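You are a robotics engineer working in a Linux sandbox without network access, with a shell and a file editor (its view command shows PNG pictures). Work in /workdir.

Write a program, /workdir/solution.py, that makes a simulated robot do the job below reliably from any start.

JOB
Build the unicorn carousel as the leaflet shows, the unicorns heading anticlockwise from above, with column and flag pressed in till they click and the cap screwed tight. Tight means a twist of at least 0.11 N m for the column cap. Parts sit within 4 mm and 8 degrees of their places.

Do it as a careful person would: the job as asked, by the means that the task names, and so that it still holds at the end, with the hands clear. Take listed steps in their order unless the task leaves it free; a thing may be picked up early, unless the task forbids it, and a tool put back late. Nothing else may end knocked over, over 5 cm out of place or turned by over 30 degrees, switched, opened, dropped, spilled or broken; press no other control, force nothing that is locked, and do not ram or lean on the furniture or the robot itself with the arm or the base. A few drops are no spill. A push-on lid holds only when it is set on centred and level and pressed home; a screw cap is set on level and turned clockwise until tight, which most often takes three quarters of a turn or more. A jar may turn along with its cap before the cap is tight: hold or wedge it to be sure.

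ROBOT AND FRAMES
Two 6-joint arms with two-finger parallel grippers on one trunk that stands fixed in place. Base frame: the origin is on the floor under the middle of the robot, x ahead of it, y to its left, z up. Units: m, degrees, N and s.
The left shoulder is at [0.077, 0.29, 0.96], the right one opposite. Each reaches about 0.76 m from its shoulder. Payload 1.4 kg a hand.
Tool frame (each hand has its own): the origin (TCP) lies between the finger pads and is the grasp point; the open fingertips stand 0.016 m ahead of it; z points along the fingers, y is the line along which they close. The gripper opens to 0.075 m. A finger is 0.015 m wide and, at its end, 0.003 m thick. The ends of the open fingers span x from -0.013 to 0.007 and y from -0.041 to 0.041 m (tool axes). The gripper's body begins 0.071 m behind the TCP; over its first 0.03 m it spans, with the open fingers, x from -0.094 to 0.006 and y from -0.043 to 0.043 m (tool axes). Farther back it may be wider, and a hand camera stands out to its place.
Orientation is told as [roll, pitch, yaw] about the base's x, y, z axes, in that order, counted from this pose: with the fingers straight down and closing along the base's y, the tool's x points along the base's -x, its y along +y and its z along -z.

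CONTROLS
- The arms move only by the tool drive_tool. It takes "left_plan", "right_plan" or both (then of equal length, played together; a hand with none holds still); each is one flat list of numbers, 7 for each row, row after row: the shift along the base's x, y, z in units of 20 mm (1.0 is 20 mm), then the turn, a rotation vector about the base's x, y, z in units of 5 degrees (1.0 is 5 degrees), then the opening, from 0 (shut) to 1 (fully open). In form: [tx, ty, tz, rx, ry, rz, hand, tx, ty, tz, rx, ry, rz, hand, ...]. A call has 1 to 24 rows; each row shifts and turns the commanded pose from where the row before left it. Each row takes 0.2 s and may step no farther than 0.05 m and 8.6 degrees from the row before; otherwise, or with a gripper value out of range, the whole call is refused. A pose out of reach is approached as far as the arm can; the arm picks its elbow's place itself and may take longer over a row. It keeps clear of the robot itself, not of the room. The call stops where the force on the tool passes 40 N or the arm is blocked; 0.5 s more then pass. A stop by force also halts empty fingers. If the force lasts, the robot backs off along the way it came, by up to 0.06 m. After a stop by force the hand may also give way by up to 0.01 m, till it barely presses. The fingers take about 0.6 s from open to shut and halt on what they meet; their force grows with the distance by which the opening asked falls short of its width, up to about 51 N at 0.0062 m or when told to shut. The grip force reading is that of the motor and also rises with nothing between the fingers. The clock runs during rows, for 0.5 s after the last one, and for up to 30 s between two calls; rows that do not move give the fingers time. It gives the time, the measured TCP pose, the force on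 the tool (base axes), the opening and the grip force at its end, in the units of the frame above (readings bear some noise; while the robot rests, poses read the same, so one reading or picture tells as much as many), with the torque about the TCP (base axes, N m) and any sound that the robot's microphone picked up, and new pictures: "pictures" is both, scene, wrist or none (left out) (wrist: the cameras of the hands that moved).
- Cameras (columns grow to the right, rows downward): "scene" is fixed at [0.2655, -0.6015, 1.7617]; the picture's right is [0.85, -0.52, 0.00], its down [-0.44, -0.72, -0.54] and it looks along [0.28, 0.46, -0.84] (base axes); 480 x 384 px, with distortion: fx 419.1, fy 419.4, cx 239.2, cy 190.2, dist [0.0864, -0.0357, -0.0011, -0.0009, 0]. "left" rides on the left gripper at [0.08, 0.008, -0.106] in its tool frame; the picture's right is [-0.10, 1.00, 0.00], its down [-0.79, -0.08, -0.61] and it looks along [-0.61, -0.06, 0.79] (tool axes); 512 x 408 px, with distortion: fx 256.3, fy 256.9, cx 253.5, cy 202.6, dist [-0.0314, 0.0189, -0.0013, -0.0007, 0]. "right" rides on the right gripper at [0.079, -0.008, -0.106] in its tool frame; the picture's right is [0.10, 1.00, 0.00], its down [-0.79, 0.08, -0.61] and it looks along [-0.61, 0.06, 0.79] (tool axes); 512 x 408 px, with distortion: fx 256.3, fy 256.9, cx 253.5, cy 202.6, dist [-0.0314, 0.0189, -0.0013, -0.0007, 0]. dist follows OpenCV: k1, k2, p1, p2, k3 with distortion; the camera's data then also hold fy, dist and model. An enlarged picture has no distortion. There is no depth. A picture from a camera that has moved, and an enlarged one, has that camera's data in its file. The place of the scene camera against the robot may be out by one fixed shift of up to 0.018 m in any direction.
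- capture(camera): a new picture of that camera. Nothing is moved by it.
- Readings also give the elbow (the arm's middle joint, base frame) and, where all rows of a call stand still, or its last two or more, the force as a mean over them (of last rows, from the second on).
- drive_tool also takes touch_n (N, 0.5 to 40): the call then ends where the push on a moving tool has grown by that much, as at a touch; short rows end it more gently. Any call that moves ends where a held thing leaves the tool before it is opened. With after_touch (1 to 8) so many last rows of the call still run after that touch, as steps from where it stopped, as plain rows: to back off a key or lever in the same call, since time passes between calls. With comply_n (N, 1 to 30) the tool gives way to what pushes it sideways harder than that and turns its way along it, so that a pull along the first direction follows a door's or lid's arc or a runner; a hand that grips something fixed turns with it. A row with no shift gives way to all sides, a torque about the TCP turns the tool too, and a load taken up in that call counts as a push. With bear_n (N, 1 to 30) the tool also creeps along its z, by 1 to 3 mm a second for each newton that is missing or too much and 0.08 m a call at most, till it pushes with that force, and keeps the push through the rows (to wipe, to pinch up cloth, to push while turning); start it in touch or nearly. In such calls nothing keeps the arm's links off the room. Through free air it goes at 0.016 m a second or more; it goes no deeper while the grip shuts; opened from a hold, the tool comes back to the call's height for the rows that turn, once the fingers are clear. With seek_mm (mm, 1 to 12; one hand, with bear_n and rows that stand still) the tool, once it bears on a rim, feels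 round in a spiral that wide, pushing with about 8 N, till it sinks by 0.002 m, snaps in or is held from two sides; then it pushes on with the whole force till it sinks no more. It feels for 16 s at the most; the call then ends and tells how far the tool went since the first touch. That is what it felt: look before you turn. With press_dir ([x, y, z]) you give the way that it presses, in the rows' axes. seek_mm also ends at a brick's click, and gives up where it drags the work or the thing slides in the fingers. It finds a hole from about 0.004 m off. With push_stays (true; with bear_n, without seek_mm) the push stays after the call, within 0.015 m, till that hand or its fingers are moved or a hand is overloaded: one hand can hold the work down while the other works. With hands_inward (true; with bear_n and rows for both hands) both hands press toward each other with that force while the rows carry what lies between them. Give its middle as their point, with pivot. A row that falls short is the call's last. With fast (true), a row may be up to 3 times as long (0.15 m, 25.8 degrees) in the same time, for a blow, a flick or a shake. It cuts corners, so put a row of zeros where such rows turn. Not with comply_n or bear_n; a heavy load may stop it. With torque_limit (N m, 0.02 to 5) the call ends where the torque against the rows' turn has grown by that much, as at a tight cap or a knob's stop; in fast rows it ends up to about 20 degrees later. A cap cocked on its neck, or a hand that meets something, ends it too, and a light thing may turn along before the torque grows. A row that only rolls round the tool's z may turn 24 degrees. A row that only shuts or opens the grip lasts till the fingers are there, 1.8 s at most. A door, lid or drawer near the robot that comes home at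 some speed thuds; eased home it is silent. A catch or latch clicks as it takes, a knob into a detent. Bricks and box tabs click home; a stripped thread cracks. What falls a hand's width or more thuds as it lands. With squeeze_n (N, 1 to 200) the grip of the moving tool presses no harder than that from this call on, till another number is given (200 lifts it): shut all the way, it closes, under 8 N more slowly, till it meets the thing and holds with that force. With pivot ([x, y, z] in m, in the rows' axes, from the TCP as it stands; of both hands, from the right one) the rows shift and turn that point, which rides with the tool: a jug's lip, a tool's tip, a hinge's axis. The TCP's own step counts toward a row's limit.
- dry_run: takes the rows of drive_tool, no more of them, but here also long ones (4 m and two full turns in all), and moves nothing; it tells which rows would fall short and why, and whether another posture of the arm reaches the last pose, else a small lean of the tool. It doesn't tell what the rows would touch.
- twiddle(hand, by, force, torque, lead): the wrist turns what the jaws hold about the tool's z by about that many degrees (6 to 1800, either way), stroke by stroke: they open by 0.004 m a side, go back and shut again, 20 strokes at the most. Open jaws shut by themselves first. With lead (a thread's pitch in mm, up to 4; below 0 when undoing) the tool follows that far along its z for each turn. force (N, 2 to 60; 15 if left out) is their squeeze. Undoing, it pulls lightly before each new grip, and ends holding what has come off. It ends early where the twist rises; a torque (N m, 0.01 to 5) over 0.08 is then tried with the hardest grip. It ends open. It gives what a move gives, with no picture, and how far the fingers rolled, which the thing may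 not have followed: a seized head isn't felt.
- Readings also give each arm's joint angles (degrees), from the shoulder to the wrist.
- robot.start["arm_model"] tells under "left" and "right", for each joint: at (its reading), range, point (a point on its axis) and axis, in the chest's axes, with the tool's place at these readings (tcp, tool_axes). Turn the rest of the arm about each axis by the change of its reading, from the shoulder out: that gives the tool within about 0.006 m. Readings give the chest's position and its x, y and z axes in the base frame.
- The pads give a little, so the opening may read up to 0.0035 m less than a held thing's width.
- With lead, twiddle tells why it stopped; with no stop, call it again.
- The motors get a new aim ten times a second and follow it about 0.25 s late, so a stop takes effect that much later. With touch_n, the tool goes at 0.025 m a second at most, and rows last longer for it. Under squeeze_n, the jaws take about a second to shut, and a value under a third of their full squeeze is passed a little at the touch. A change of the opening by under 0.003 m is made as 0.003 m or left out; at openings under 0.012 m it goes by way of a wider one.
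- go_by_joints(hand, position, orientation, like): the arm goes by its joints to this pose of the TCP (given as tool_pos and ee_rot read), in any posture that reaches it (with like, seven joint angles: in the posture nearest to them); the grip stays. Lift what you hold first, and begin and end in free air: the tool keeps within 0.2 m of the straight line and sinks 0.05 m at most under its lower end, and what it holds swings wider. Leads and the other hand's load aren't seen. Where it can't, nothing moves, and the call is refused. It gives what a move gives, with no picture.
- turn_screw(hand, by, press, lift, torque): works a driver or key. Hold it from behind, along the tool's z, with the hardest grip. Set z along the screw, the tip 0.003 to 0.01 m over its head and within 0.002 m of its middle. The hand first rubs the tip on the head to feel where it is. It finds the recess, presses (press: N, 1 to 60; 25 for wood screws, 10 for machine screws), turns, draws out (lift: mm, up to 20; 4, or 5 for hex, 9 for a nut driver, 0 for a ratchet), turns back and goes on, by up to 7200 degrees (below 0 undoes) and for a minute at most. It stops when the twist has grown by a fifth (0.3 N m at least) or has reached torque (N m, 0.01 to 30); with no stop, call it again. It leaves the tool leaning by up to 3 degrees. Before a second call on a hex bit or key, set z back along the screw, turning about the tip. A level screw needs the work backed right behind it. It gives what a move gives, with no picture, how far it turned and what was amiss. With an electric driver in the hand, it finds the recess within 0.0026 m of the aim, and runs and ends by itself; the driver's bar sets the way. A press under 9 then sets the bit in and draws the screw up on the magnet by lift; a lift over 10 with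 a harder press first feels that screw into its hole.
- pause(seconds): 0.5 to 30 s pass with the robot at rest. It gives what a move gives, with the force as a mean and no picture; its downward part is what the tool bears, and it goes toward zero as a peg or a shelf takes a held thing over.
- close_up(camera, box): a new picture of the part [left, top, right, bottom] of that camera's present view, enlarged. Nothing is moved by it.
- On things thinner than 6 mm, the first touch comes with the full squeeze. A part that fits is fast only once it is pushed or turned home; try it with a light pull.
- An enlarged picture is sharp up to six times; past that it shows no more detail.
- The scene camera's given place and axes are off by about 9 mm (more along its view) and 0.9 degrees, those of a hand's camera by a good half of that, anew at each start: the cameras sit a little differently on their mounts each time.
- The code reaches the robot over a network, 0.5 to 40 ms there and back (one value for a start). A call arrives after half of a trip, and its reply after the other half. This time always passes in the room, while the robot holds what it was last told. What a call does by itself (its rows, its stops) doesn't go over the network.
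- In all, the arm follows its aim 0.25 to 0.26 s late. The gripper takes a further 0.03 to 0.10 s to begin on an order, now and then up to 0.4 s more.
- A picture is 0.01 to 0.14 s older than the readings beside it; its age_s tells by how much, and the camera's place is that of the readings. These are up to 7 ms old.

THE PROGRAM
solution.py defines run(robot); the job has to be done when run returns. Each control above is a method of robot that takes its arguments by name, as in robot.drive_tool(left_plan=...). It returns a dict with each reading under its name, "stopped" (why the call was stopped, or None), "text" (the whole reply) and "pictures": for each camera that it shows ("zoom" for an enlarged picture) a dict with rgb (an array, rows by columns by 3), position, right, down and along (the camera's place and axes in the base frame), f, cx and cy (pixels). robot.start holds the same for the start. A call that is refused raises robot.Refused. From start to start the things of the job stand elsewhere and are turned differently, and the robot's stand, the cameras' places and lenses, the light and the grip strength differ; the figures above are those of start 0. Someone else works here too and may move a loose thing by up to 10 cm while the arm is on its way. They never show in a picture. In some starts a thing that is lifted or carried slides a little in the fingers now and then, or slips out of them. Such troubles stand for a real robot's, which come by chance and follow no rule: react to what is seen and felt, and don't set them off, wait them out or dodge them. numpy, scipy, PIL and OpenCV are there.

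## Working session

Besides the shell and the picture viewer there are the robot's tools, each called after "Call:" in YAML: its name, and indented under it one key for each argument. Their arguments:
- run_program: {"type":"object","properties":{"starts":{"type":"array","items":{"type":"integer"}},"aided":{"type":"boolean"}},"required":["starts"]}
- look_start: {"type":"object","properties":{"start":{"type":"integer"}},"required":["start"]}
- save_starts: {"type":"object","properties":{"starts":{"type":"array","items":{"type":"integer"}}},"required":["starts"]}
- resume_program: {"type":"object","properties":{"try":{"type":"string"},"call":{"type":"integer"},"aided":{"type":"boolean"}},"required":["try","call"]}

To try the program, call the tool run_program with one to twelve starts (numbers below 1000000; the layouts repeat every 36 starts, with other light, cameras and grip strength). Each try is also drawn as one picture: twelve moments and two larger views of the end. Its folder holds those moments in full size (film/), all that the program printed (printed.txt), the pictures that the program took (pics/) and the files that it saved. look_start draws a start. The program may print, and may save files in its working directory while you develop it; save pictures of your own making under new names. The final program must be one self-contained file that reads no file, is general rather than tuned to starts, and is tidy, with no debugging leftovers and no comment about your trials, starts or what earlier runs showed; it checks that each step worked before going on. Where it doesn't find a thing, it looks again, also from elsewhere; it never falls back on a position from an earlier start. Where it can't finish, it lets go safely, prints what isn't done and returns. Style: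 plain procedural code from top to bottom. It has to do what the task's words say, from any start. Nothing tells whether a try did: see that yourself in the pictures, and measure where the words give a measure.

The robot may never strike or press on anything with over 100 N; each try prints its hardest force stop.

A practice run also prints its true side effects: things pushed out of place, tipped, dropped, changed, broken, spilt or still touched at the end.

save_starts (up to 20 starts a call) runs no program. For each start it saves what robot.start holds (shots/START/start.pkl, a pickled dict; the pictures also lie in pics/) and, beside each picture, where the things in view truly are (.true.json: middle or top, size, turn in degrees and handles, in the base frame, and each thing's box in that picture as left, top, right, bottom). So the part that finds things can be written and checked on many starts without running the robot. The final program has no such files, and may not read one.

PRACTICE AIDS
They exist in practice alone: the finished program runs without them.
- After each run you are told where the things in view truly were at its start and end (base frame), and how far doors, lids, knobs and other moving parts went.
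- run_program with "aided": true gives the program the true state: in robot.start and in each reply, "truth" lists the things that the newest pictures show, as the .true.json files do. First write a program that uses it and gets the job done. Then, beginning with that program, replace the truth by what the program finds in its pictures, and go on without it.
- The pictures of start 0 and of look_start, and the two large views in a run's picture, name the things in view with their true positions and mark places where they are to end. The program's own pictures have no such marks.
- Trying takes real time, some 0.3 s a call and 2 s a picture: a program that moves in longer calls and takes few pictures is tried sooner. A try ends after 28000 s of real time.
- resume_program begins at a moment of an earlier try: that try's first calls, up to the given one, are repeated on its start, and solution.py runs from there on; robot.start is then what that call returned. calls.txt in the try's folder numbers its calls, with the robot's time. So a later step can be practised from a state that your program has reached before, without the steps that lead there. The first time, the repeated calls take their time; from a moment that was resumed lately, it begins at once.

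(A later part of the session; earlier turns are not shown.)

```bash
cd /workdir; cat src/85_turning.py src/90_steps.py src/99_run.py
```

```text
# ------------------------------------------------------------------------ turning about the axis

STEP = 5 * DEG
LEAD = 3.2 * MM / (2 * np.pi)                 # the cap's way down for each radian
TWIST, ENOUGH = 0.165, 0.14                   # N m aimed at and accepted; 0.11 is asked
FELT = 0.05                                   # N m that stand out from the readings' noise


def arcs(arm, point, opening, obstacles, wanted):
    """The best run of tool poses, STEP apart and anticlockwise, in which the fingertips grip an
    upright axis at a point; gives its cost, too."""
    headings = bearing(point - arm["root"][:3, 3]) + np.arange(-30, 31) * STEP
    best = (np.inf, None)
    for tilt in np.arange(0, 71, 10) * DEG:
        tools = (shift(*point) @ hand_pose(headings, np.full(len(headings), tilt))
                 @ shift(-3 * MM, 0, -7 * MM))
        joints = solve_joints(arm["root"], tools)
        costs = awkwardness(joints)
        good = np.isfinite(costs)
        costs[good] += crowding(arm, joints[good], opening, obstacles)
        for length in range(3, min(int(abs(wanted) / STEP) + 2, 37)):
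            runs = np.lib.stride_tricks.sliding_window_view(costs, length + 1).max(1)
            cost = runs.min() + 0.6 * np.ceil(abs(wanted) / STEP / length - 0.01)
            if cost < best[0]:
                best = (cost, tools[runs.argmin():][:length + 1])
    return best


def stroke(arm, tools):
    """Turn what stands between the jaws along a run of tool poses; gives by how much."""
    set_jaws(arm, 0)
    if not 0.02 < arm["width"] < 0.03:
        raise Trouble("the hand is not holding the column's neck")
    start = tool_now(arm)
    follow(arm, solve_joints(arm["root"], tools[1:]), 0.011, learn=False)
    angle = difference(tool_now(arm), start)[5]
    say("stroke", arm["side"], dg(angle), mm(arm["width"]), md(difference(tool_now(arm), tools[-1])))  #D
    return angle


def spin_deck(angle):
    """Turn the deck, with all that is on it, by the column's neck."""
    column = things_of("column")[0]
    neck, opening = carry(column["pose"], 146 * MM * UP), 0.042
    arm, (_, tools) = min([(arm, arcs(arm, neck, opening, WORLD["things"], angle)) for arm in WORLD["arms"]],
                          key=lambda pair: pair[1][0])
    if tools is None:
        raise Trouble("the deck cannot be turned")
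    tools = tools[::int(np.sign(angle))]
    park(other(arm))
    approach(arm, tools[0], opening, 8)
    glide(arm, tools[0])
    while True:
        run = tools[:round(abs(angle) / STEP) + 1]
        settle(arm, run[0], np.zeros(3), ROUGH, 2)
        turned = stroke(arm, run)
        spin_model(turned)
        angle -= turned
        set_jaws(arm, opening)
        if abs(angle) < 2 * STEP:
            break
        follow(arm, solve_joints(arm["root"], run[::-1][1:]), 0.02)
    draw_back(arm, WORLD["things"])


def rim_grips(arm):
    """Tool poses in which the fingertips pinch the deck's rim from above and below; best first."""
    around, skew, dip = RANDOM.uniform((0, -25, 10), (360, 25, 25), (4000, 3)).T * DEG
    tools = (things_of("deck")[0]["pose"] @ turn(Z, around) @ shift(75 * MM, 0, 7.5 * MM)
             @ turn(Z, np.pi + skew) @ turn(Y, np.pi / 2 + dip)
             @ turn(Z, RANDOM.choice([-90, 90], len(dip)) * DEG)
             @ shift(-1.5 * MM, 0, (7.5 * np.sin(dip) - 9) * MM))
    joints = solve_joints(arm["root"], tools)
    costs = awkwardness(joints) + 2 * dip + abs(skew)
    good = cheapest(costs, 600)
    costs = costs[good] + crowding(arm, joints[good], 0.028, WORLD["things"])
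    return [(costs[i], tools[good[i]]) for i in cheapest(costs, 12)]


def plan_screwing(point):
    """The arm that is to turn the cap, its strokes, and the pose in which the other one holds."""
    best = (np.inf, None, None, None)
    for holder in WORLD["arms"]:
        for cost, tool in rim_grips(holder):
            busy = arm_things(holder, solve_joints(holder["root"], tool))
            more, tools = arcs(other(holder), point, 0.044, WORLD["things"] + [
                {**one, "kind": "arm"} for one in busy], 2 * np.pi)
            if way_out(holder, tool, 0.028, WORLD["things"]) is not None:
                best = min(best, (cost + more, other(holder), tools, tool), key=lambda plan: plan[0])
    if best[1] is None:
        raise Trouble("the cap cannot be reached for screwing")
    say("screwing", best[1]["side"], f"{best[0]:.1f}", len(best[2]), dg(np.arccos(-best[2][0, 2, 2])))  #D
    return best[1:]


def moment_about(arm, point, count):
    """The mean of some readings of the moment about the upright through a point of the tool."""
    wrenches = [arm["wrench"]]
    for _ in range(count - 1):
        take_readings(WORLD["robot"].pause(seconds=0.5))
        _DBG["calls"] += 1  #D
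        wrenches.append(arm["wrench"])
    wrench = np.mean(wrenches, 0)
    return wrench[5] - np.cross(tool_now(arm)[:3, :3] @ point, wrench[:3])[2]


def sight(arm, part, neighbour):
    """Fit two parts of the carousel in this hand's picture alone, so in its arm's own frame."""
    pictures, relative = [snap(arm, middle_of(part), 0.09)], inv(part["pose"]) @ neighbour["pose"]
    looked(pictures, arm, part, neighbour, 0)  #D
    beliefs = [near(part, 3, 0.7), near(neighbour, (0.5, 0.5, 1.5), 0.7, relative, part)]
    fit(pictures, [([part], 8 * MM)], beliefs)
    fit(pictures, [([part, neighbour], 0)], beliefs)
    say("sight", arm["side"], f"{share_of([part]):.2f} {share_of([neighbour]):.2f}", part["points"], neighbour["points"], md(difference(part["pose"], beliefs[0][2])), mm((inv(neighbour["pose"]) @ part["pose"])[:3, 3]))  #D
    if share_of([part]) < 0.45:
        raise Trouble(f"the {part['kind']} is not where it was")


def pinch_rim(arm, hold):
    """Pinch the deck's rim, anew if it has crept away; hold is counted from the deck's middle."""
    base, deck = carousel()[0], things_of("deck")[0]
    sight(arm, deck, base)
    tool = shift(*deck["pose"][:3, 3]) @ hold
    base["pose"] = base["home"] = shift(*base["pose"][:2, 3], TABLE)
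    ride()
    error = difference(tool @ shift(z=12 * MM), tool_now(arm) @ shift(z=12 * MM))
    say("pinch", md(error), mm(arm["width"]))  #D
    if arm["opening"] or norm(error[:2]) > 2.5 * MM:
        set_jaws(arm, 0.028)
        glide(arm, tool)
        settle(arm, tool, 12 * MM * UP, gauge_for((1, 1, 0.6), 2), 4)
        set_jaws(arm, 0)
    if not 0.01 < arm["width"] < 0.02:
        raise Trouble("the hand is not holding the deck's rim")


def find_cap(arm):
    """Where this hand is to take the cap; also notes how far down that has been screwed."""
    canopy, cap = things_of("canopy")[0], things_of("cap")[0]
    sight(arm, cap, canopy)
    point = carry(cap["pose"], 9.5 * MM * UP)
    height = carry(canopy["seat"] @ inv(canopy["pose"]), cap["pose"][:3, 3])[2]
    cap["seat"][2, 3] = np.clip(height, 149 * MM, 156 * MM)
    ride()
    say("cap at", mm(height))  #D
    return point


def screw_stroke(arm, tools, point, force, idle=(), wary=False):
    """Turn along a run of tool poses, pressing on a point, till the twist has come up or stays high.

    Gives rows of the step's number, the moment read and the twist. The joints' friction shows in
    the moments, so what such rows of idle strokes tell is taken off. It turns three steps at a
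    time while no twist is felt.
    """
    path = solve_joints(arm["root"], shift(z=-np.arange(len(tools)) * STEP * LEAD) @ tools)
    ways, axis = ways_along(path), carry(inv(tools[0]), point)
    step, readings, strain = 0, [], [0.0] if wary else []
    while step < len(ways) and len(strain) < 8 and sum(strain[-1:]) < TWIST:
        rows = []
        for k in range(step, min(step + (1 if strain else 3), len(ways))):
            give = give_for(arm, path[k + 1], axis, -force * min(k / 2 + 0.5, 1) * UP,
                            -sum(strain[-1:]) * UP)
            rows += [command_for(arm, joints, ways[k]) + give
                     for joints in (path[k:k + 2].mean(0), path[k + 1])]
        drive(arm, rows)
        step, friction = k + 1, np.inf
        if idle:
            steps, moments, _ = np.transpose(idle)
            friction = np.average(moments, weights=np.exp(-((steps - step) / 3) ** 2))
        doubtful = strain or moment_about(arm, axis, 1) - friction > FELT
        moment = moment_about(arm, axis, 5 if doubtful else 1 if idle else 3)
        readings.append((step, moment, moment - friction))
        strain = strain + [moment - friction] if moment - friction > FELT else []
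    drive(arm, [command_for(arm, path[step], np.zeros(6)) + give * part for part in (0.6, 0.3, 0)])
    say("twists", *[f"{k}:{1000 * (t if idle else m):.0f}" for k, m, t in readings], mm(arm["width"]))  #D
    return readings


def shut_on_cap(arm):
    set_jaws(arm, 0)
    if abs(arm["width"] / MM - HOLDS["cap"][0]) > 4:
        raise Trouble("the hand is not holding the cap properly")


def click_again(arm, tools):
    """Press the column, which has popped out of its catch, back in by the cap."""
    joints = solve_joints(arm["root"], tools)
    give = give_for(arm, joints, np.zeros(3), -20 * UP)
    best = np.argmin(norm(give, axis=1) / (10 * DEG) + awkwardness(joints + 0.7 * give))
    follow(arm, joints[:best + 1], 0.025)
    for force in FITS["column"].forces:
        settle(arm, tools[best], np.zeros(3), ROUGH, 2)
        shut_on_cap(arm)
        press(arm, 7 * MM * UP, force)
        set_jaws(arm, 0.044)
        if WORLD["clicked"]:
            return follow(arm, joints[best::-1], 0.025)
    raise Trouble("the column does not click in again")


def screw_cap():
    """Hold the deck by its rim and turn the cap till it takes enough twist."""
    deck, cap = things_of("deck")[0], things_of("cap")[0]
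    planned = carry(cap["pose"], 6 * MM * UP)
    arm, tools, hold = plan_screwing(planned)
    holder, tools = other(arm), shift(*-planned) @ tools[::-1]
    park(arm)
    approach(holder, hold, 0.028, 7)
    hold = shift(*-deck["pose"][:3, 3]) @ hold
    pinch_rim(holder, hold)
    above = shift(*carry(cap["pose"], 12 * MM * UP)) @ tools[0]
    approach(arm, above, 0.044, 30)
    glide(arm, above)
    idle, force, turned, twist = [], 3.5, 0, 0
    while force < 7 and turned < 1200 * DEG:
        point = find_cap(arm)
        run = shift(*point) @ tools
        if not WORLD["clicked"]:
            set_jaws(holder, 0.028)
            click_again(arm, run)
            pinch_rim(holder, hold)
            continue
        settle(arm, run[0], np.zeros(3), ROUGH, 2)
        if not idle:
            idle = screw_stroke(arm, run, point, 0)
            follow(arm, solve_joints(arm["root"], run[::-1]), 0.025)
            continue
        shut_on_cap(arm)
        readings = screw_stroke(arm, run, point, force, idle, twist > FELT)
        set_jaws(arm, 0.044)
        steps, _, twist = readings[-1]
        turned += steps * STEP
        cap["seat"][2, 3] -= steps * STEP * LEAD
        if twist > ENOUGH and WORLD["clicked"]:
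            break
        force += 1.5 * (steps < len(run) - 1)
        idle += readings if twist < FELT else []
        follow(arm, solve_joints(arm["root"], run[steps::-1]), 0.025)
        pinch_rim(holder, hold)
    ride()
    let_go(arm, cap)
    set_jaws(holder, 0.028)
    draw_back(holder, WORLD["things"])
    if twist < ENOUGH or cap["seat"][2, 3] > 153 * MM or not WORLD["clicked"]:
        raise Trouble("the cap does not get tight")
# ------------------------------------------------------------------------------------ the steps

def job_for(kind, carrier, hole=(0, 0), yaw=0.0):
    return {"kind": kind, "carrier": carrier,
            "seat": shift(*np.r_[hole, FITS[kind].seated] * MM) @ turn(Z, yaw)}


def offer(kind):
    """A loose part of this kind and, for each arm, grasps of it with their costs.

    Grasps that it takes a stopover to get are among them, at a price.
    """
    loose = [thing for thing in things_of(kind) if not thing["placed"]]
    thing = min(loose, key=lambda thing: thing.get("failures", 0) + norm(middle_of(thing) - middle_of(carousel()[0])))
    holds, costs = [rows[:400] for rows in fitting_grasps(kind)]
    takes = [ways_to_take(arm, thing) for arm in WORLD["arms"]]
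    return thing, [(arm, np.r_[own, holds], np.r_[own_costs, costs + 6])
                   for arm, (own, _, own_costs) in zip(WORLD["arms"], takes)]


def choose(jobs):
    """The job that is best done next, the part for it and the spin that the deck is to get first."""
    if "pole" not in (jobs[0]["kind"], jobs[0]["carrier"]["kind"]):
        return jobs[0], things_of(jobs[0]["kind"])[0], 0
    offers = {kind: offer(kind) for kind in sorted({job["kind"] for job in jobs})}
    best = (np.inf, 0, jobs[0])
    for spin in sorted(np.arange(-170, 181, 17.0) * DEG, key=abs):
        price = 1.5 * (spin != 0) + abs(spin) / (150 * DEG)
        if price + 1 > best[0]:
            break
        spin_model(spin)
        for job in jobs:
            thing, ways = offers[job["kind"]]
            for arm, holds, costs in ways:
                for *_, cost in ways_to_put(arm, job["kind"], holds, costs, goal_for(job), all_but(thing), 1):
                    best = min(best, (cost + price, spin, job), key=lambda option: option[0])
        spin_model(-spin)
    say("choose", best[2]["kind"], f"{best[0]:.1f}", dg(best[1]))  #D
    return best[2], offers[best[2]["kind"]][0], best[1]


def put(job, thing):
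    """Take a part, unless a hand has it already, set it on its carrier and let it go."""
    arm = holder_of(thing) or fetch(thing, goal_for(job))["arm"]
    thing["on its way"] = True
    bring(arm, job)
    say(arm["side"], dg(posture(arm)))  #D
    has_poles = any(pole["placed"] for pole in things_of("pole"))
    look(arm, mouth_of(thing), (3, 3), 21 if has_poles else 45)
    if job["kind"] == "canopy":
        aim(arm, job)
    else:
        engage(arm, job)
        (thread if job["carrier"]["kind"] == "pole" else seat)(arm, job)
    let_go(arm, thing)
    return arm


def holder_of(thing):
    return next((arm for arm in WORLD["arms"] if arm["held"] is thing), None)


def find_on_carrier(job, thing, pictures):
    """Look for a part that was let go at its seat, then higher up; tells whether it is there."""
    way, scores = FITS[job["kind"]], []
    poses = [target_for(job, thing, height) for height in np.arange(way.seated, way.clear + 2, 2)]
    for thing["pose"] in poses:
        scores.append(colour_share(pictures, thing))
    for thing["pose"] in (poses[0], poses[np.argmax(scores)], poses[-1]):
        study(pictures, thing, (2, 4), 9)
        share, colours = share_of([thing]), colour_share(pictures, thing)
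        say("ON", f"share {share:.2f} colours {colours:.2f} of {max(scores):.2f}", md(difference(thing["pose"], poses[0])))  #D
        if share > 0.4 and colours > max(0.2, 0.6 * max(scores)) and share + colours > 0.85:
            thing["sure"] = True
            return True
    return False


def is_home(job, thing):
    """Whether a part that was found on its carrier sits as it should."""
    offset = offset_of(job, thing, FITS[job["kind"]].seated)
    spin = difference(thing["pose"], target_for(job, thing, FITS[job["kind"]].seated))[5]
    return (norm(offset[:2]) < 3.5 and abs(offset[2]) < 2.8 and abs(spin) < 5.5 * DEG
            and (job["kind"] not in CLICKING or WORLD["clicked"]))


def correct(job, thing):
    """Grip a part that is stuck on its carrier, or sits askew, and help it home."""
    way, height = FITS[job["kind"]], height_of(job, thing)
    plan = plan_transfer(thing, {"poses": target_for(job, thing, min(height, way.released))[None],
                                 "costs": np.zeros(1), "rise": 0.01})
    if plan is None:
        raise Trouble(f"the {job['kind']} is stuck out of reach")
    arm = grip(thing, plan)
    watch(arm, thing, mouth_of(thing), [])
    if height > way.meets - 2:
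        glide(arm, shift(z=5 * MM) @ tool_now(arm))
        look(arm, mouth_of(thing), (3, 3))
        (aim if job["kind"] == "canopy" else engage)(arm, job)
    if way.forces:
        seat(arm, job)
    elif job["kind"] != "canopy" or height < way.meets - 2:
        lower(arm, job, max(way.seated + 1, min(height - 10, way.released)))
    let_go(arm, thing)
    return arm


def view_carousel(thing=None):
    """Pictures from two sides of the carousel, which may have been moved, taken by a free hand.

    A thing that may be sitting on it is taken to hide what is behind, if its colours show.
    """
    base, centre = carousel()[0], carry(carousel()[0]["pose"], 0.08 * UP)
    arm = min(WORLD["arms"], key=lambda arm: bool(arm["held"]) + norm(arm["stand"][:3, 3] - centre))
    park(other(arm))
    points = carry(thing["pose"], thing["shape"]["corners"][::3]) if thing else centre + circle(0.06, 0, 8)
    postures = viewpoints(arm, centre, 0.13, (0.3, 0.48), (20, 50))
    pictures = [snap(arm, centre, 0.15) for _ in tour(arm, postures, points, all_but(thing), 2, 0.42)]
    if thing:
        thing["sure"] = colour_share(pictures, thing) > 0.5
    try:
        study(pictures, None, None, 45)
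    except Trouble:
        home = base["home"]
        base["home"] = carousel_move(pictures) @ home
        try:
            study(pictures, None, None, 45)
        except Trouble:
            base["pose"] = base["home"] = home
            ride()
            raise
    return pictures


def carousel_move(pictures):
    """The shift over the table that lays the carousel's widest part best on its colours."""
    mark = [one for one in carousel() if one["kind"] in ("base", "deck", "canopy")][-1]
    moves = shift(*lattice(*[np.arange(-0.12, 0.121, 0.004)] * 2).T)
    for one in carousel():
        one["sure"] = False
    scores = support(pictures, evidence(pictures, mark), mark["shape"], moves @ mark["pose"]).sum(1)
    for one in carousel():
        one["sure"] = True
    say("carousel moved", mm(moves[scores.argmax()][:3, 3]))  #D
    return moves[scores.argmax()]


def free_hands(job=None):
    """After a mishap, draw both hands back. A part that is still held well is lifted clear.

    One that is already on its carrier is let go instead: it might jam and lift that, too.
    """
    for arm in sorted(WORLD["arms"], key=lambda arm: -tool_now(arm)[2, 3]):
        thing = arm["held"]
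        if thing and holds_well(arm) and job and not is_engaged(job, thing):
            near_by = norm(offset_of(job, thing, FITS[job["kind"]].seated)[:2]) < 25
            rise = (FITS[job["kind"]].clear + 14 - height_of(job, thing)) * MM if near_by else 0
            glide(arm, shift(z=max(rise, 0.01)) @ tool_now(arm))
        elif thing:
            let_go(arm, thing)
        elif room(arm, posture(arm)[None])[0] < 0.02:
            set_jaws(arm, max(arm["opening"], arm["width"] + 0.012))
            draw_back(arm, WORLD["things"])


def lay_aside(arm):
    """Set the held part down in a free place, or else where it was taken from."""
    thing, (place, hold) = arm["held"], arm["taken"]
    places = free_places(thing)
    options = ways_to_put(arm, thing["kind"], inv(arm["grip"])[None], np.zeros(1),
                          anywhere(places), all_but(thing), 1)
    if options:
        place = places[options[0][1]]
    else:
        arm["grip"], place = inv(hold), shift(z=3 * MM) @ place
    park(other(arm))
    set_down(arm, place)
    thing["on its way"] = False


def recover(job, thing, regrip):
    """Find out where things are after a mishap; tells whether the part is on its carrier."""
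    free_hands(job)
    if holder_of(thing) and regrip:
        lay_aside(holder_of(thing))
    if thing.get("on its way") and not holder_of(thing):
        last = thing["pose"]
        thing.update(pose=target_for(job, thing, FITS[job["kind"]].seated), sure=False)
        if find_on_carrier(job, thing, view_carousel(thing)):
            return True
        thing["pose"] = shift(z=TABLE + 0.02 - carry(last, thing["shape"]["middle"])[2]) @ last
    else:
        view_carousel()
    if not holder_of(thing):
        thing["on its way"] = False
        locate(thing)
    return False


def install(jobs):
    """Put on a part for each of these jobs and check it; after a mishap, try again."""
    while jobs:
        job, thing, spin = choose(jobs)
        way = FITS[job["kind"]]
        say("PUT", job["kind"], f"real {_tm.time() - _DBG['t0']:.0f}")  #D
        on_carrier, mishap = False, None
        WORLD["clicked"] &= job["kind"] not in CLICKING
        for attempt in range(9):
            try:
                if mishap:
                    on_carrier, mishap = recover(job, thing, attempt % 3 != 1), None
                    if on_carrier and is_home(job, thing):
                        break
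                    spin = 0 if on_carrier or holder_of(thing) else choose([job])[2]
                if spin:
                    spin_deck(spin)
                arm = (correct if on_carrier else put)(job, thing)
                thing["pose"] = target_for(job, thing, way.seated)
                pictures = [snap(one, *scene_for(thing, middle_of(thing))) for one in (arm, other(arm))]
                if find_on_carrier(job, thing, pictures) and is_home(job, thing):
                    break
                raise Trouble(f"the {job['kind']} is not in its place")
            except Trouble as trouble:
                mishap = trouble
                say("MISHAP", trouble)  #D
        else:
            raise mishap
        attach(thing, job)
        jobs = [one for one in jobs if one is not job]
        if _DBG.get("save"): save_world(f"w{len(WORLD['built']):02d}")  #D


def make_room():
    """Move the parts that could not be taken beside the finished carousel farther off."""
    base = carousel()[0]["pose"]
    for thing in things_of(*STRAWS, "canopy", "cap", "crown", "flag"):
        finished = new_thing("carousel", base)
        cost = min(ways_to_take(arm, thing)[2].min(initial=np.inf) for arm in WORLD["arms"])
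        WORLD["things"] = all_but(finished)
        say("room", thing["kind"], f"{cost:.1f}")  #D
        if cost > 4.5 and norm(middle_of(thing) - base[:3, 3]) < 0.25:
            places = free_places(thing)
            places = places[norm(places[:, :2, 3] - base[:2, 3], axis=1) > 0.24]
            try:
                plan = fetch(thing, anywhere(places))
                set_down(plan["arm"], plan["target"])
            except Trouble as trouble:
                say("MISHAP", trouble)  #D
                free_hands()
            locate(thing)


def tighten():
    for attempt in range(4):
        try:
            if attempt:
                free_hands()
                view_carousel()
            return screw_cap()
        except Trouble as trouble:
            mishap = trouble
            say("MISHAP", trouble)  #D
    raise mishap


def stand_poles():
    deck = things_of("deck")[0]
    install([job_for("pole", deck, hole, 90 * DEG * (k + 1)) for k, hole in enumerate(HOLES)])


def thread_on_poles(*kinds):
    """One part on each pole, the kinds by turns, so that like ones stand opposite."""
    poles = sorted(things_of("pole"), key=lambda pole: bearing(pole["seat"][:3, 3]))
    install([job_for(kinds[k % 2], pole) for k, pole in enumerate(poles)])


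def put_on(kind, carrier):
    install([job_for(kind, things_of(carrier)[0])])
STEPS = [("finding the parts", take_stock),
         ("making room", make_room),
         ("the bearing disc", put_on, "disc", "base"),
         ("the deck", put_on, "deck", "base"),
         ("the column", put_on, "column", "deck"),
         ("the poles", stand_poles),
         ("the straws", thread_on_poles, *STRAWS),
         ("the unicorns", thread_on_poles, *UNICORNS),
         ("the canopy", put_on, "canopy", "column"),
         ("the cap", put_on, "cap", "column"),
         ("screwing the cap tight", tighten),
         ("the crown", put_on, "crown", "column"),
         ("the flag", put_on, "flag", "cap")]


def leave():
    """Lay down what is still held and draw the arms back."""
    for arm in WORLD["arms"]:
        try:
            if arm["held"] and holds_well(arm):
                lay_aside(arm)
            free_hands()
            park(arm)
        except Trouble as trouble:
            print(f"The {arm['side']} arm stays where it is: {trouble}.")


def run(robot):
    WORLD.update(robot=robot, arms=[new_arm("left", 1, robot.start), new_arm("right", -1, robot.start)])
    take_readings(robot.start)
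    first = resumed(robot)  #D
    for number, (_, step, *arguments) in enumerate(STEPS):
        if number < first: continue  #D
        try:
            step(*arguments)
            if _DBG.get("save"): save_world(f"s{number + 1:02d}")  #D
        except (Trouble, robot.Refused) as trouble:
            print(f"Stopped, because {trouble}. Not done:", ", ".join(name for name, *_ in STEPS[number:]))
            break
    else:
        print("The carousel is built.")
    leave()
    if _DBG.get("save"): save_world("end")  #D
```

```bash
cd /workdir; cat src/65_views.py src/75_plans.py
```

```text
# ---------------------------------------------------------------------------------------- views

def viewpoints(arm, aims, radius, distances, elevations, obstacles=None, count=5000):
    """Random clear postures from which the hand's camera sees a ball round one of the aims."""
    lens = arm["lens"]
    spots = RANDOM.uniform(0, arm["size"], (1000, 2))
    sights = unit(np.insert((spots - [lens["cx"], lens["cy"]]) / lens["f"], 2, 1, axis=1))
    ranges = RANDOM.uniform(*distances, 1000)
    hand = moved_balls(inv(arm["mount"]), hand_balls(arm["width"])[:IN_VIEW])
    spare = np.arccos(sights @ unit(hand[:, :3]).T) - hand[:, 3] / norm(hand[:, :3], axis=1)
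    rim = np.minimum(spots, arm["size"] - spots).min(1) / lens["f"] * sights[:, 2] ** 2
    spare = np.minimum(spare.min(1), rim) * ranges * (sights[:, 2] > 0.8)
    chosen = RANDOM.choice(np.flatnonzero(spare > min(radius, np.quantile(spare, 0.98))), count)
    centres = RANDOM.choice(np.reshape(aims, (-1, 3)), count)
    heading = bearing(centres - arm["root"][:3, 3]) + RANDOM.uniform(-110, 110, count) * DEG
    cameras = (hand_pose(heading, RANDOM.uniform(-35, 100, count) * DEG)
               @ turn(Z, RANDOM.uniform(-60, 60, count) * DEG) @ arm["mount"])
    along = np.einsum("nij,nj->ni", cameras[:, :3, :3], sights[chosen])
    cameras[:, :3, 3] = centres - along * ranges[chosen, None]
    joints = solve_joints(arm["root"], cameras @ inv(arm["mount"]))
    elevation = np.arcsin(-along[:, 2]) / DEG
    good = (leeway(joints) > 3 * DEG) & (elevation > elevations[0]) & (elevation < elevations[1])
    joints = joints[good][:250]
    return joints[room(arm, joints, obstacles) > 0.025]


def sightlines(arm, postures, points, things):
    """For each posture and point: whether the camera sees it, and the way from it to the camera."""
    cameras, lens = tool_pose(arm["root"], postures) @ arm["mount"], arm["lens"]
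    local, eyes = carry(inv(cameras), points), cameras[:, :3, 3]
    spots = local[..., :2] / np.maximum(local[..., 2:], MM) * lens["f"] + [lens["cx"], lens["cy"]]
    seen = ((spots > 8) & (spots < arm["size"] - 8)).all(-1)
    own = moved_balls(inv(arm["mount"]), hand_balls(arm["width"])[:IN_VIEW])
    beside = arm_balls(other(arm), posture(other(arm)), other(arm)["width"])
    for row, eye, ahead in zip(seen, eyes, local):
        row[row] = ~(hidden_by_balls(own, ahead[row], np.zeros(3))
                     | hidden_by_balls(beside, points[row], eye))
    solid = [thing for thing in things if thing["kind"] != "unknown"]
    return seen & ~hidden_by_solids(solid, points, eyes), eyes[:, None] - points


def tour(arm, postures, points, things, count, near_enough):
    """Visit postures that between them show the points well and from different sides."""
    seen, ways = sightlines(arm, postures, points, things)
    wanted = seen / np.maximum(norm(ways, axis=-1), near_enough) ** 3 * (0.3 + unit(ways)[..., 2])
    for _ in range(count):
        gain = wanted.sum(1) / (wanted.sum(1).max(initial=0) + 1e-9)
        i = go_to_one(arm, postures, 0.05 * effort(arm, postures) - gain)
        yield
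        apart = norm(unit(ways) - unit(ways[i]), axis=-1)
        wanted = wanted * np.where(seen[i], 0.55 * np.minimum(apart, 0.9), 1)


def go_to_one(arm, postures, costs):
    """Travel to the cheapest of some postures that there is a way to."""
    for i in np.argsort(costs)[:4]:
        path = find_way(arm, postures[i])
        if path:
            follow(arm, path)
            return i
    raise Trouble(f"no posture for the {arm['side']} arm to go to")


def effort(arm, postures):
    return norm((postures - posture(arm)) * [1, 1, 1, 0.5, 0.5, 0.3], axis=-1)


def park(arm):
    """Draw the arm back to its own side; with a part in its hand, it stays above the table."""
    rest = np.array([15 * arm["sign"], -15, 90, 75, 0, 0]) * DEG
    if arm["held"]:
        place = shift(max(WORLD["middle"][0] - 0.06, 0.36), 0.36 * arm["sign"], TABLE + 0.24)
        rest = solve_joints(arm["root"], place @ hand_pose(0.0, 35 * DEG))
    if effort(arm, rest) > 5 * DEG:
        travel(arm, rest)


# ---------------------------------------------------------------------------------- calibration

CALIBRATION_SPREAD = np.r_[[6 * MM] * 3, [DEG] * 3, [3 * MM] * 3, [0.5 * DEG] * 3,
                           0, [1.5 * DEG] * 5, [0.3] * 12]


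def set_calibration(arm, values):
    values = values * CALIBRATION_SPREAD
    arm.update(root=arm["stand"] @ twist(values[:6]), mount=arm["given mount"] @ twist(values[6:12]),
               offset=values[12:18], sag=SAG * (1 + values[18:24]), play=PLAY * (1 + values[24:]))


def solve_calibration(base, views):
    """Fit both arms' errors and the base's place to the views; gives each view's misfit."""
    count = len(CALIBRATION_SPREAD)

    def misfits(values):
        base["pose"] = shift(*values[-2:] * 0.01, TABLE)
        errors = []
        for arm, own, part in zip(WORLD["arms"], views, values[:-2].reshape(2, count)):
            set_calibration(arm, part)
            if own:
                read, torques, slack, seen, weights, _ = map(np.array, zip(*own))
                joints = read + arm["offset"] + arm["sag"] * torques - arm["play"] * slack
                error = difference(tool_pose(arm["root"], joints) @ arm["mount"] @ seen, base["pose"])
                errors.append(np.einsum("nij,nj->ni", weights, error))
        return np.concatenate(errors)

    first = np.r_[np.zeros(2 * count), base["pose"][:2, 3] / 0.01]
    result = least_squares(lambda values: np.r_[misfits(values).ravel(), values[:-2]], first,
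                           method="lm", xtol=1e-4, ftol=1e-4)
    WORLD["calibration"] = result.x  #D
    return norm(misfits(result.x), axis=1)


def view_base(arm, base, doubt):
    """One sighting of the base for the calibration, or None."""
    picture = snap(arm, middle_of(base), 0.07 + doubt)
    trial = {**base, "original": base}
    for attempt in range(20):
        jitter = RANDOM.normal(0, min(attempt, 1), 6) * np.repeat([0.4 * doubt, 2.5 * DEG], 3)
        trial["pose"] = nudged(base["pose"], jitter * [1, 1, 1, 1, 1, 0])
        information = fit([picture], [([trial], doubt + 0.01)], [near(trial, 40, 10, base["pose"])])
        if trial["match"][0] > 0.7 and trial["points"][0] > 120:
            spread = inv(information) / 4 + np.diag(np.r_[[0.25 * MM] * 3, [0.06 * DEG] * 2, 1] ** 2)
            return (arm["read"], weight_torques(arm["read"]), arm["slack"],
                    inv(picture["pose"]) @ trial["pose"], np.linalg.cholesky(inv(spread)).T,
                    table_grey(picture, trial))
    return None


def table_grey(picture, base):
    """The colour of the bare table round the base."""
    points, eye = carry(base["pose"], circle(80, 0, 60) * MM), picture["pose"][:3, 3]
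    points = points[~hidden_by_things([base], points, eye)]
    return np.median(sample(picture["smooth"], pixels(picture, points)[None])[0], axis=0)


def calibrate(base):
    """Look at the base from many postures and learn how the arms and cameras truly stand."""
    views = [[], []]
    for arm, own in zip(WORLD["arms"], views):
        park(other(arm))
        been, missed = [posture(arm)], 0
        while len(own) < 9:
            postures = viewpoints(arm, middle_of(base), 0.07 if own else 0.085, (0.22, 0.45),
                                  (35 if own else 55, 85))
            apart = norm((postures[:, None] - np.array(been)) * [2, 1, 1, 1, 1, 0.6], axis=2).min(1)
            go_to_one(arm, postures, -apart if own else effort(arm, postures))
            been.append(posture(arm))
            view = view_base(arm, base, 0.04 if len(own) < 2 else 0.015)
            missed += view is None
            if missed > 2 + len(own):
                return False
            if view:
                own.append(view)
                misfits = solve_calibration(base, views)
        arm["grey"] = np.median([view[-1] for view in own], axis=0)
        say("cal", arm["side"], missed, misfits.round(1), arm["grey"])  #D
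    return misfits.max() < 10
# ------------------------------------------------------------------------------ planning grasps

LIFT = 0.045


def grasps(kind, count):
    """Random poses of the hand in a part's frame, and a cost for how little of it the pads hold."""
    _, low, high, _, *sides = HOLDS[kind]
    around = RANDOM.choice(sides[0], count) if sides else RANDOM.uniform(0, 360, count)
    poses = (shift(z=RANDOM.uniform(low, high, count) * MM)
             @ hand_pose(around * DEG, RANDOM.uniform(-180, 180, count) * DEG)
             @ shift(RANDOM.uniform(-3, 8, count) * MM, 0, RANDOM.triangular(-13, -13, 6, count) * MM))
    axis = lattice([0], [0], np.linspace(low, high, 25)) * MM
    x, _, z = np.moveaxis(carry(inv(poses), axis) / MM, -1, 0)
    held = ((x < 6) & (z < 15) & (z > -12) & (x > z - 19) & (x > -16)).mean(1) * (high - low)
    return poses, 3 * np.maximum(1 - held / min(high - low, 16), 0) ** 2 + 9 * (held < 4)


def upward(arm, tools, heights):
    """The postures for each tool pose, raised by each of the heights."""
    return solve_joints(arm["root"], shift(z=np.asarray(heights)) @ tools[:, None])


def awkwardness(joints):
    """A cost for joints near their ends and for a stretched elbow, which is hard to steer."""
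    spare = leeway(joints)
    return np.where(spare > 0, np.exp(-abs(spare) / (6 * DEG))
                    + np.exp((48 * DEG - joints[..., 2]) / (14 * DEG)), np.inf)


def strain(arm, tools, rise):
    """A quick cost for tool poses that are reached from above: joint ranges, slope and table."""
    corners = [(7, 0, 16), (-4, 0, 16), (-92, 0, -60), (-44, 0, -190), (87, 0, -115)]
    heights = carry(tools, np.array(corners) * MM)[..., 2] - TABLE
    good = (heights > np.array([0, 0, 15, 35, 28]) * MM).all(1)
    costs = np.full(len(tools), np.inf)
    costs[good] = awkwardness(upward(arm, tools[good], (0, rise))).max(1) + 4 * tools[good, 2, 1] ** 2
    return costs


def crowding(arm, joints, opening, obstacles):
    """A cost for coming near things; the fingertips may come very near to what things lie on."""
    spheres = arm_balls(arm, joints, opening)
    spheres[..., 2 * len(FINGER):, 3] += 3 * MM
    flat = [thing for thing in obstacles if thing["kind"].endswith("board")]
    others = [thing for thing in obstacles if not thing["kind"].endswith("board")]
    below, beside = gaps(spheres, flat), gaps(spheres, others, 0)
    cost = np.exp(-abs(below) / MM) + 2 * np.exp(-abs(beside) / (2.5 * MM))
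    return np.where((below > 0) & (beside > 0) & (own_gap(arm, joints) > 0.01), cost, np.inf)


def cheapest(costs, count):
    order = np.argsort(costs)[:count]
    return order[np.isfinite(costs[order])]


def way_out(arm, tool, opening, obstacles):
    """The tool pose to which the open hand best draws back from a grasp, or None.

    There the jaws have nothing between them any more.
    """
    share = np.array([0, 0.35, 0.65, 1])[:, None]
    steps = unit(share * UP - (1 - share) * tool[:3, 2])[:, None] * np.arange(11)[:, None] * 0.008
    poses = shift(*np.moveaxis(steps, -1, 0)) @ tool
    joints = solve_joints(arm["root"], poses)
    free, shut = [gaps(arm_balls(arm, np.nan_to_num(joints), width), obstacles) for width in (opening, 0)]
    good = np.cumprod((leeway(joints) > -2 * DEG) & (free > np.minimum(free[:, :1], 2 * MM) - MM), 1)
    clear = np.where(good, np.minimum(free, shut), -1)
    scores = np.minimum(clear, 0.016) - 0.0002 * abs(np.arange(11) - 5)
    scores += 0.5 * np.minimum(free[:, 1:4], 6 * MM).mean(1, keepdims=True)
    best = np.unravel_index(scores.argmax(), scores.shape)
    return poses[best] if clear[best] > 5 * MM else None


def poor_sight(kind, holds):
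    """A cost for grasps with which the hand's camera hardly sees the part's mouth or its pole,
    or with which the fingertips would meet the pole first."""
    mount, part = WORLD["arms"][0]["mount"], {"shape": SHAPES[kind], "pose": np.eye(4)}
    cameras, mouth = holds @ mount, FITS[kind].mouth * MM * UP
    _, y, z = carry(inv(cameras), mouth).T
    costs = np.clip(np.arctan2(abs(y), z) / (10 * DEG) - 2.6, 0, 2)
    if kind in STRAWS + UNICORNS:
        points = mouth - np.arange(0.01, 0.1, 0.01)[:, None] * UP
        hand = moved_balls(inv(mount), hand_balls(HOLDS[kind][0] * MM)[:IN_VIEW])
        hidden = hidden_by_solids([part], points, cameras[:, :3, 3])
        for column, local in zip(hidden.T, np.swapaxes(carry(inv(cameras), points), 0, 1)):
            column |= hidden_by_balls(hand, local, np.zeros(3))
            column |= (abs(local[:, :2]) > [0.95, 0.75] * local[:, 2:]).any(1)
        x, y, z, r = np.moveaxis(moved_balls(holds @ mount, hand), -1, 0)
        overhang = np.where(np.hypot(x, y) < 0.016, mouth[2] - z + r, 0).max(1)
        costs += 3 * hidden.mean(1) ** 3 + np.clip(overhang / MM, 0, 3)
    return costs


def fitting_grasps(kind, count=3000):
    """Grasps in which the hand meets the part only with its pads."""
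    if "grasps" not in SHAPES[kind]:
        poses, costs = grasps(kind, 4 * count)
        keep = cheapest(costs + RANDOM.uniform(0, 1.5, len(costs)), 2 * count)
        free = gaps(moved_balls(poses[keep], hand_balls((HOLDS[kind][0] + 8) * MM)),
                    [{"shape": SHAPES[kind], "pose": np.eye(4)}], -1)
        good = free > 0.5 * MM
        poses, costs = poses[keep[good]], costs[keep[good]] + np.exp(-free[good] / MM)
        SHAPES[kind]["grasps"] = poses, costs + (poor_sight(kind, poses) if kind in FITS else 0)
    poses, costs = SHAPES[kind]["grasps"]
    if kind == "flag" or "unicorn" in kind:
        return poses, costs
    chosen = RANDOM.integers(0, len(poses), 8 * count)
    return turn(Z, RANDOM.uniform(0, 360, len(chosen)) * DEG) @ poses[chosen], costs[chosen]


def ways_to_take(arm, thing):
    """Grasps by which this arm can lift a part: poses in its frame, openings and costs."""
    holds, costs = fitting_grasps(thing["kind"], 12000 if thing["kind"] == "flag" else 3000)
    tools = thing["pose"] @ holds
    costs = costs + strain(arm, tools, LIFT)
    keep = cheapest(costs + RANDOM.uniform(0, 2, len(costs)), 900)
    spare = RANDOM.choice([3 * MM, 5 * MM, 8 * MM, 8 * MM], len(keep))
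    openings = np.minimum(HOLDS[thing["kind"]][0] * MM + 2 * spare, JAW)
    costs = costs[keep] + 1.5 * np.exp(-spare / (3 * MM))
    joints = upward(arm, tools[keep], (0, 0.02, LIFT))
    for level in range(3):
        good = np.isfinite(costs)
        costs[good] += crowding(arm, joints[good, level], openings[good], all_but(thing)) / (1 + level)
    best = cheapest(costs, 500)
    return holds[keep[best]], openings[best], costs[best]


def ways_to_put(arm, kind, holds, costs, goal, obstacles, count=20):
    """Of these grasps and the goal's poses, the pairs that let a part be set down from above.

    Gives the grasp's and the pose's number and the cost; best first.
    """
    if not len(holds) or not len(goal["poses"]):
        return []
    pairs = np.unique(RANDOM.integers(0, [len(holds), len(goal["poses"])], (20000, 2)), axis=0)
    tools = goal["poses"][pairs[:, 1]] @ holds[pairs[:, 0]]
    costs = costs[pairs[:, 0]] + goal["costs"][pairs[:, 1]] + 2 * strain(arm, tools, goal["rise"])
    keep = cheapest(costs + RANDOM.uniform(0, 1, len(costs)), 600)
    joints = upward(arm, tools[keep], np.linspace(0, goal["rise"], int(goal["rise"] / 0.015) + 2))
    opening, costs = (HOLDS[kind][0] + 6) * MM, costs[keep]
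    if goal.get("push"):
        give = give_for(arm, joints[:, 0], np.zeros(3), -goal["push"] * UP)
        costs = costs + norm(give, axis=1) / (10 * DEG) + awkwardness(joints[:, 0] + 0.7 * give)
    crowds = crowding(arm, joints[:, 0], opening, obstacles)
    good = cheapest(costs + crowds, 120)
    costs = costs[good] + np.max([crowds[good]] + [
        crowding(arm, joints[good, level], opening, obstacles)
        for level in range(1, joints.shape[1])], axis=0)
    return [(*pairs[keep[good[i]]], costs[i]) for i in cheapest(costs, count)]


def goal_for(job):
    """The poses in which a part may be let go, and from how high it comes."""
    way = FITS[job["kind"]]
    yaws = np.zeros(1) if "unicorn" in job["kind"] else np.arange(0, 360, 3.0)
    place = (job["carrier"]["pose"] @ inv(job["carrier"]["lean"]) @ job["seat"]
             @ shift(z=(way.released - way.seated) * MM))
    return {"poses": place @ turn(Z, yaws * DEG), "costs": 0 * yaws, "push": 20 * (job["kind"] in CLICKING),
            "rise": (way.clear - way.released + 14) * MM}


def plan_transfer(thing, goal):
    """The best way to take a part and to set it down at the goal, or None."""
    plans, poses = [], [thing["pose"]]
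    if thing["kind"] in REVERSIBLE and lean(thing["pose"]) > 45 * DEG:
        poses.append(thing["pose"] @ shift(z=thing["shape"]["height"]) @ turn(X, np.pi))
    for arm, thing["pose"] in itertools.product(WORLD["arms"], poses):
        holds, openings, costs = ways_to_take(arm, thing)
        for i, j, cost in ways_to_put(arm, thing["kind"], holds, costs, goal, all_but(thing)):
            if way_out(arm, thing["pose"] @ holds[i], openings[i], WORLD["things"]) is not None:
                plans.append({"arm": arm, "source": thing["pose"], "hold": holds[i], "cost": cost,
                              "opening": openings[i], "target": goal["poses"][j]})
                break
    plan = min(plans, key=lambda plan: plan["cost"], default=None)
    thing["pose"] = plan["source"] if plan else poses[0]
    if plan: say("plan", thing["kind"], plan["arm"]["side"], f"{plan['cost']:.1f}")  #D
    return plan


def free_places(thing, count=1500):
    """Random poses in which a part would rest between or on the boards, clear of everything."""
    shape = thing["shape"]
    boards = np.array([board["pose"][:2, 3] for board in things_of("pole board", "unicorn board")])
    low, high = np.array([boards[:, 0].mean() - 0.14, boards[:, 1].min() - 0.1]), boards.max(0) + 0.1
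    rests = [rest for rest in shape["rests"] if rest < 100]
    spin = RANDOM.uniform(0, 360, count) * (thing["kind"] != "flag" and "unicorn" not in thing["kind"])
    poses = (shift(*RANDOM.uniform(low, high, (count, 2)).T) @ turn(Z, RANDOM.uniform(0, 7, count))
             @ turn(X, RANDOM.choice(rests, count) * DEG) @ turn(Z, spin * DEG)
             @ shift(*-shape["middle"]))
    corners = carry(poses, shape["corners"])
    ground = ground_under(corners + 0.012 * unit(corners - corners.mean(1, keepdims=True)))
    poses[:, 2, 3] += ground.max(1) - corners[..., 2].min(1) + MM
    good = (np.ptp(ground, axis=1) == 0) & (corners[..., 0].min(1) > low[0] - 0.02)
    raised = moved_balls(shift(z=0.012) @ poses, shape["balls"])
    flat = [one for one in all_but(thing) if one["kind"].endswith("board")]
    good &= gaps(raised, flat) > 0.008
    return poses[good & (gaps(raised, all_but(thing, *flat), 0) > 0.025)]


def anywhere(places):
    return {"poses": places, "costs": np.zeros(len(places)), "rise": LIFT}


def stopover(thing, goal):
    """As a goal, the places on the table from which a part could best be taken to its goal."""
    places = free_places(thing)
    totals = np.full(len(places), 6.0)
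    holds, costs = fitting_grasps(thing["kind"])
    for arm in WORLD["arms"]:
        for i, _, cost in ways_to_put(arm, thing["kind"], holds, costs, goal, all_but(thing), 120):
            totals = np.minimum(totals, cost + strain(arm, places @ holds[i], LIFT))
    return {"poses": places, "costs": totals, "rise": LIFT}


def pushes(thing, count=6000):
    """Random ways of the fingertips that take a part to a freer or nearer place, and their costs."""
    shape, turns = thing["shape"], turn(Z, RANDOM.uniform(0, 7, count))
    back, aside = RANDOM.uniform(0, shape["radius"] + 0.02, count), RANDOM.normal(0, 0.2, count)
    starts = middle_of(thing) + (turns @ shift(-back, aside * shape["radius"]))[:, :3, 3]
    ways, lengths = turns[:, :3, 0], RANDOM.uniform(0.025, 0.07, (count, 1))
    tips = np.linspace(starts, starts + ways * lengths, 5, axis=1)
    tips[..., 2] = ground_under(tips).max(1, keepdims=True) + MM
    idle = gaps(np.insert(starts, 3, 0, axis=1)[:, None], [thing], 0).clip(0)[:, None]
    ends = shift(*(ways * (lengths - idle)).T) @ thing["pose"]
    corners, spheres = carry(ends, shape["corners"]), moved_balls(shift(z=2 * MM) @ ends, shape["balls"])
    middles = corners.mean(1, keepdims=True)
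    ground = ground_under(corners + 0.015 * unit(corners - middles))
    reach = norm(middles[..., :2] - [arm["root"][:2, 3] for arm in WORLD["arms"]], axis=-1).min(1)
    loose = [one for one in all_but(thing) if not one["kind"].endswith("board")]
    costs = (3 * (np.ptp(ground, axis=1) > 0) + 5 * np.exp(-gaps(spheres, loose, 0) / 0.015)
             + 8 * abs(reach - 0.4) + 80 * np.maximum(reach - 0.6, 0) + 3 * abs(aside))
    costs[(gaps(spheres, all_but(thing), 0) < -MM) | (lengths - idle < 0.015)[:, 0]] = np.inf
    return tips, costs


def plan_shove(thing, count=20000):
    """An arm and the tool poses between which its shut fingers push or rake a part.

    Where they cannot get down behind it, they lean on it; how far they then sink is given, too.
    """
    tips, worth = pushes(thing)
    good, best = cheapest(worth + RANDOM.uniform(0, 3, len(worth)), 200), (np.inf, None)
    rises, fingers = np.arange(0, 48, 3) * MM, hand_balls(0.0)[:2 * len(FINGER)]
    for arm in WORLD["arms"] if len(good) else ():
        heading, tilt, roll = RANDOM.uniform((-60, 0, -112), (60, 68, 112), (count, 3)).T * DEG
        hands = (hand_pose(bearing(middle_of(thing) - arm["root"][:3, 3]) + heading, tilt)
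                 @ turn(Z, roll) @ shift(-2 * MM, 0, -14 * MM))
        hands[:, 2, 3] -= (carry(hands, fingers[:, :3])[..., 2] - fingers[:, 3]).min(1)
        chosen = RANDOM.choice(good, count)
        tools = shift(*np.moveaxis(tips[chosen], -1, 0)) @ hands[:, None]
        costs = worth[chosen] + 0.5 * strain(arm, shift(z=6 * MM) @ tools[:, 0], LIFT)
        keep = cheapest(costs + RANDOM.uniform(0, 4, count), 400)
        if not len(keep):
            continue
        over = sum(3 * MM * (gaps(moved_balls(shift(z=rise) @ tools[keep], fingers), [thing], 0) < MM)
                   for rise in rises)
        sink = np.minimum(over[:, 0], 9 * MM)
        tools = shift(z=over[:, :1] - sink[:, None] * [0, 1, 1, 1, 1]) @ tools[keep]
        joints = solve_joints(arm["root"], tools)
        costs = (worth[chosen[keep]] + awkwardness(joints).max(1) + 100 * over[:, 0]
                 + 5 * np.exp((over[:, 0] - over.max(1)) / (5 * MM)))
        costs[over.max(1) == 0] = np.inf
        for k in range(5):
            keep = np.isfinite(costs)
            costs[keep] += 0.4 * crowding(arm, joints[keep, k], 0.0, all_but(*[thing][:k]))
        for i in cheapest(costs, 10):
            if costs[i] < best[0] and all(way_out(arm, tool, 0.0, all_but(thing)) is not None
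                                          for tool in tools[i, ::4]):
                best = (costs[i], arm, tools[i, 0], tools[i, 4], sink[i])
                _DBG["shove"] = (mm(over[i]), dg(joints[i, 0]))  #D
    if best[1] is None:
        raise Trouble(f"the {thing['kind']} cannot be taken or pushed")
    say("shove", best[1]["side"], f"{best[0]:.1f}", mm(carry(best[2], 14 * MM * UP) - middle_of(thing)), mm(best[3] - best[2])[:3, 3], best[2][:3, 2], *_DBG["shove"])  #D
    return best[1:]
```

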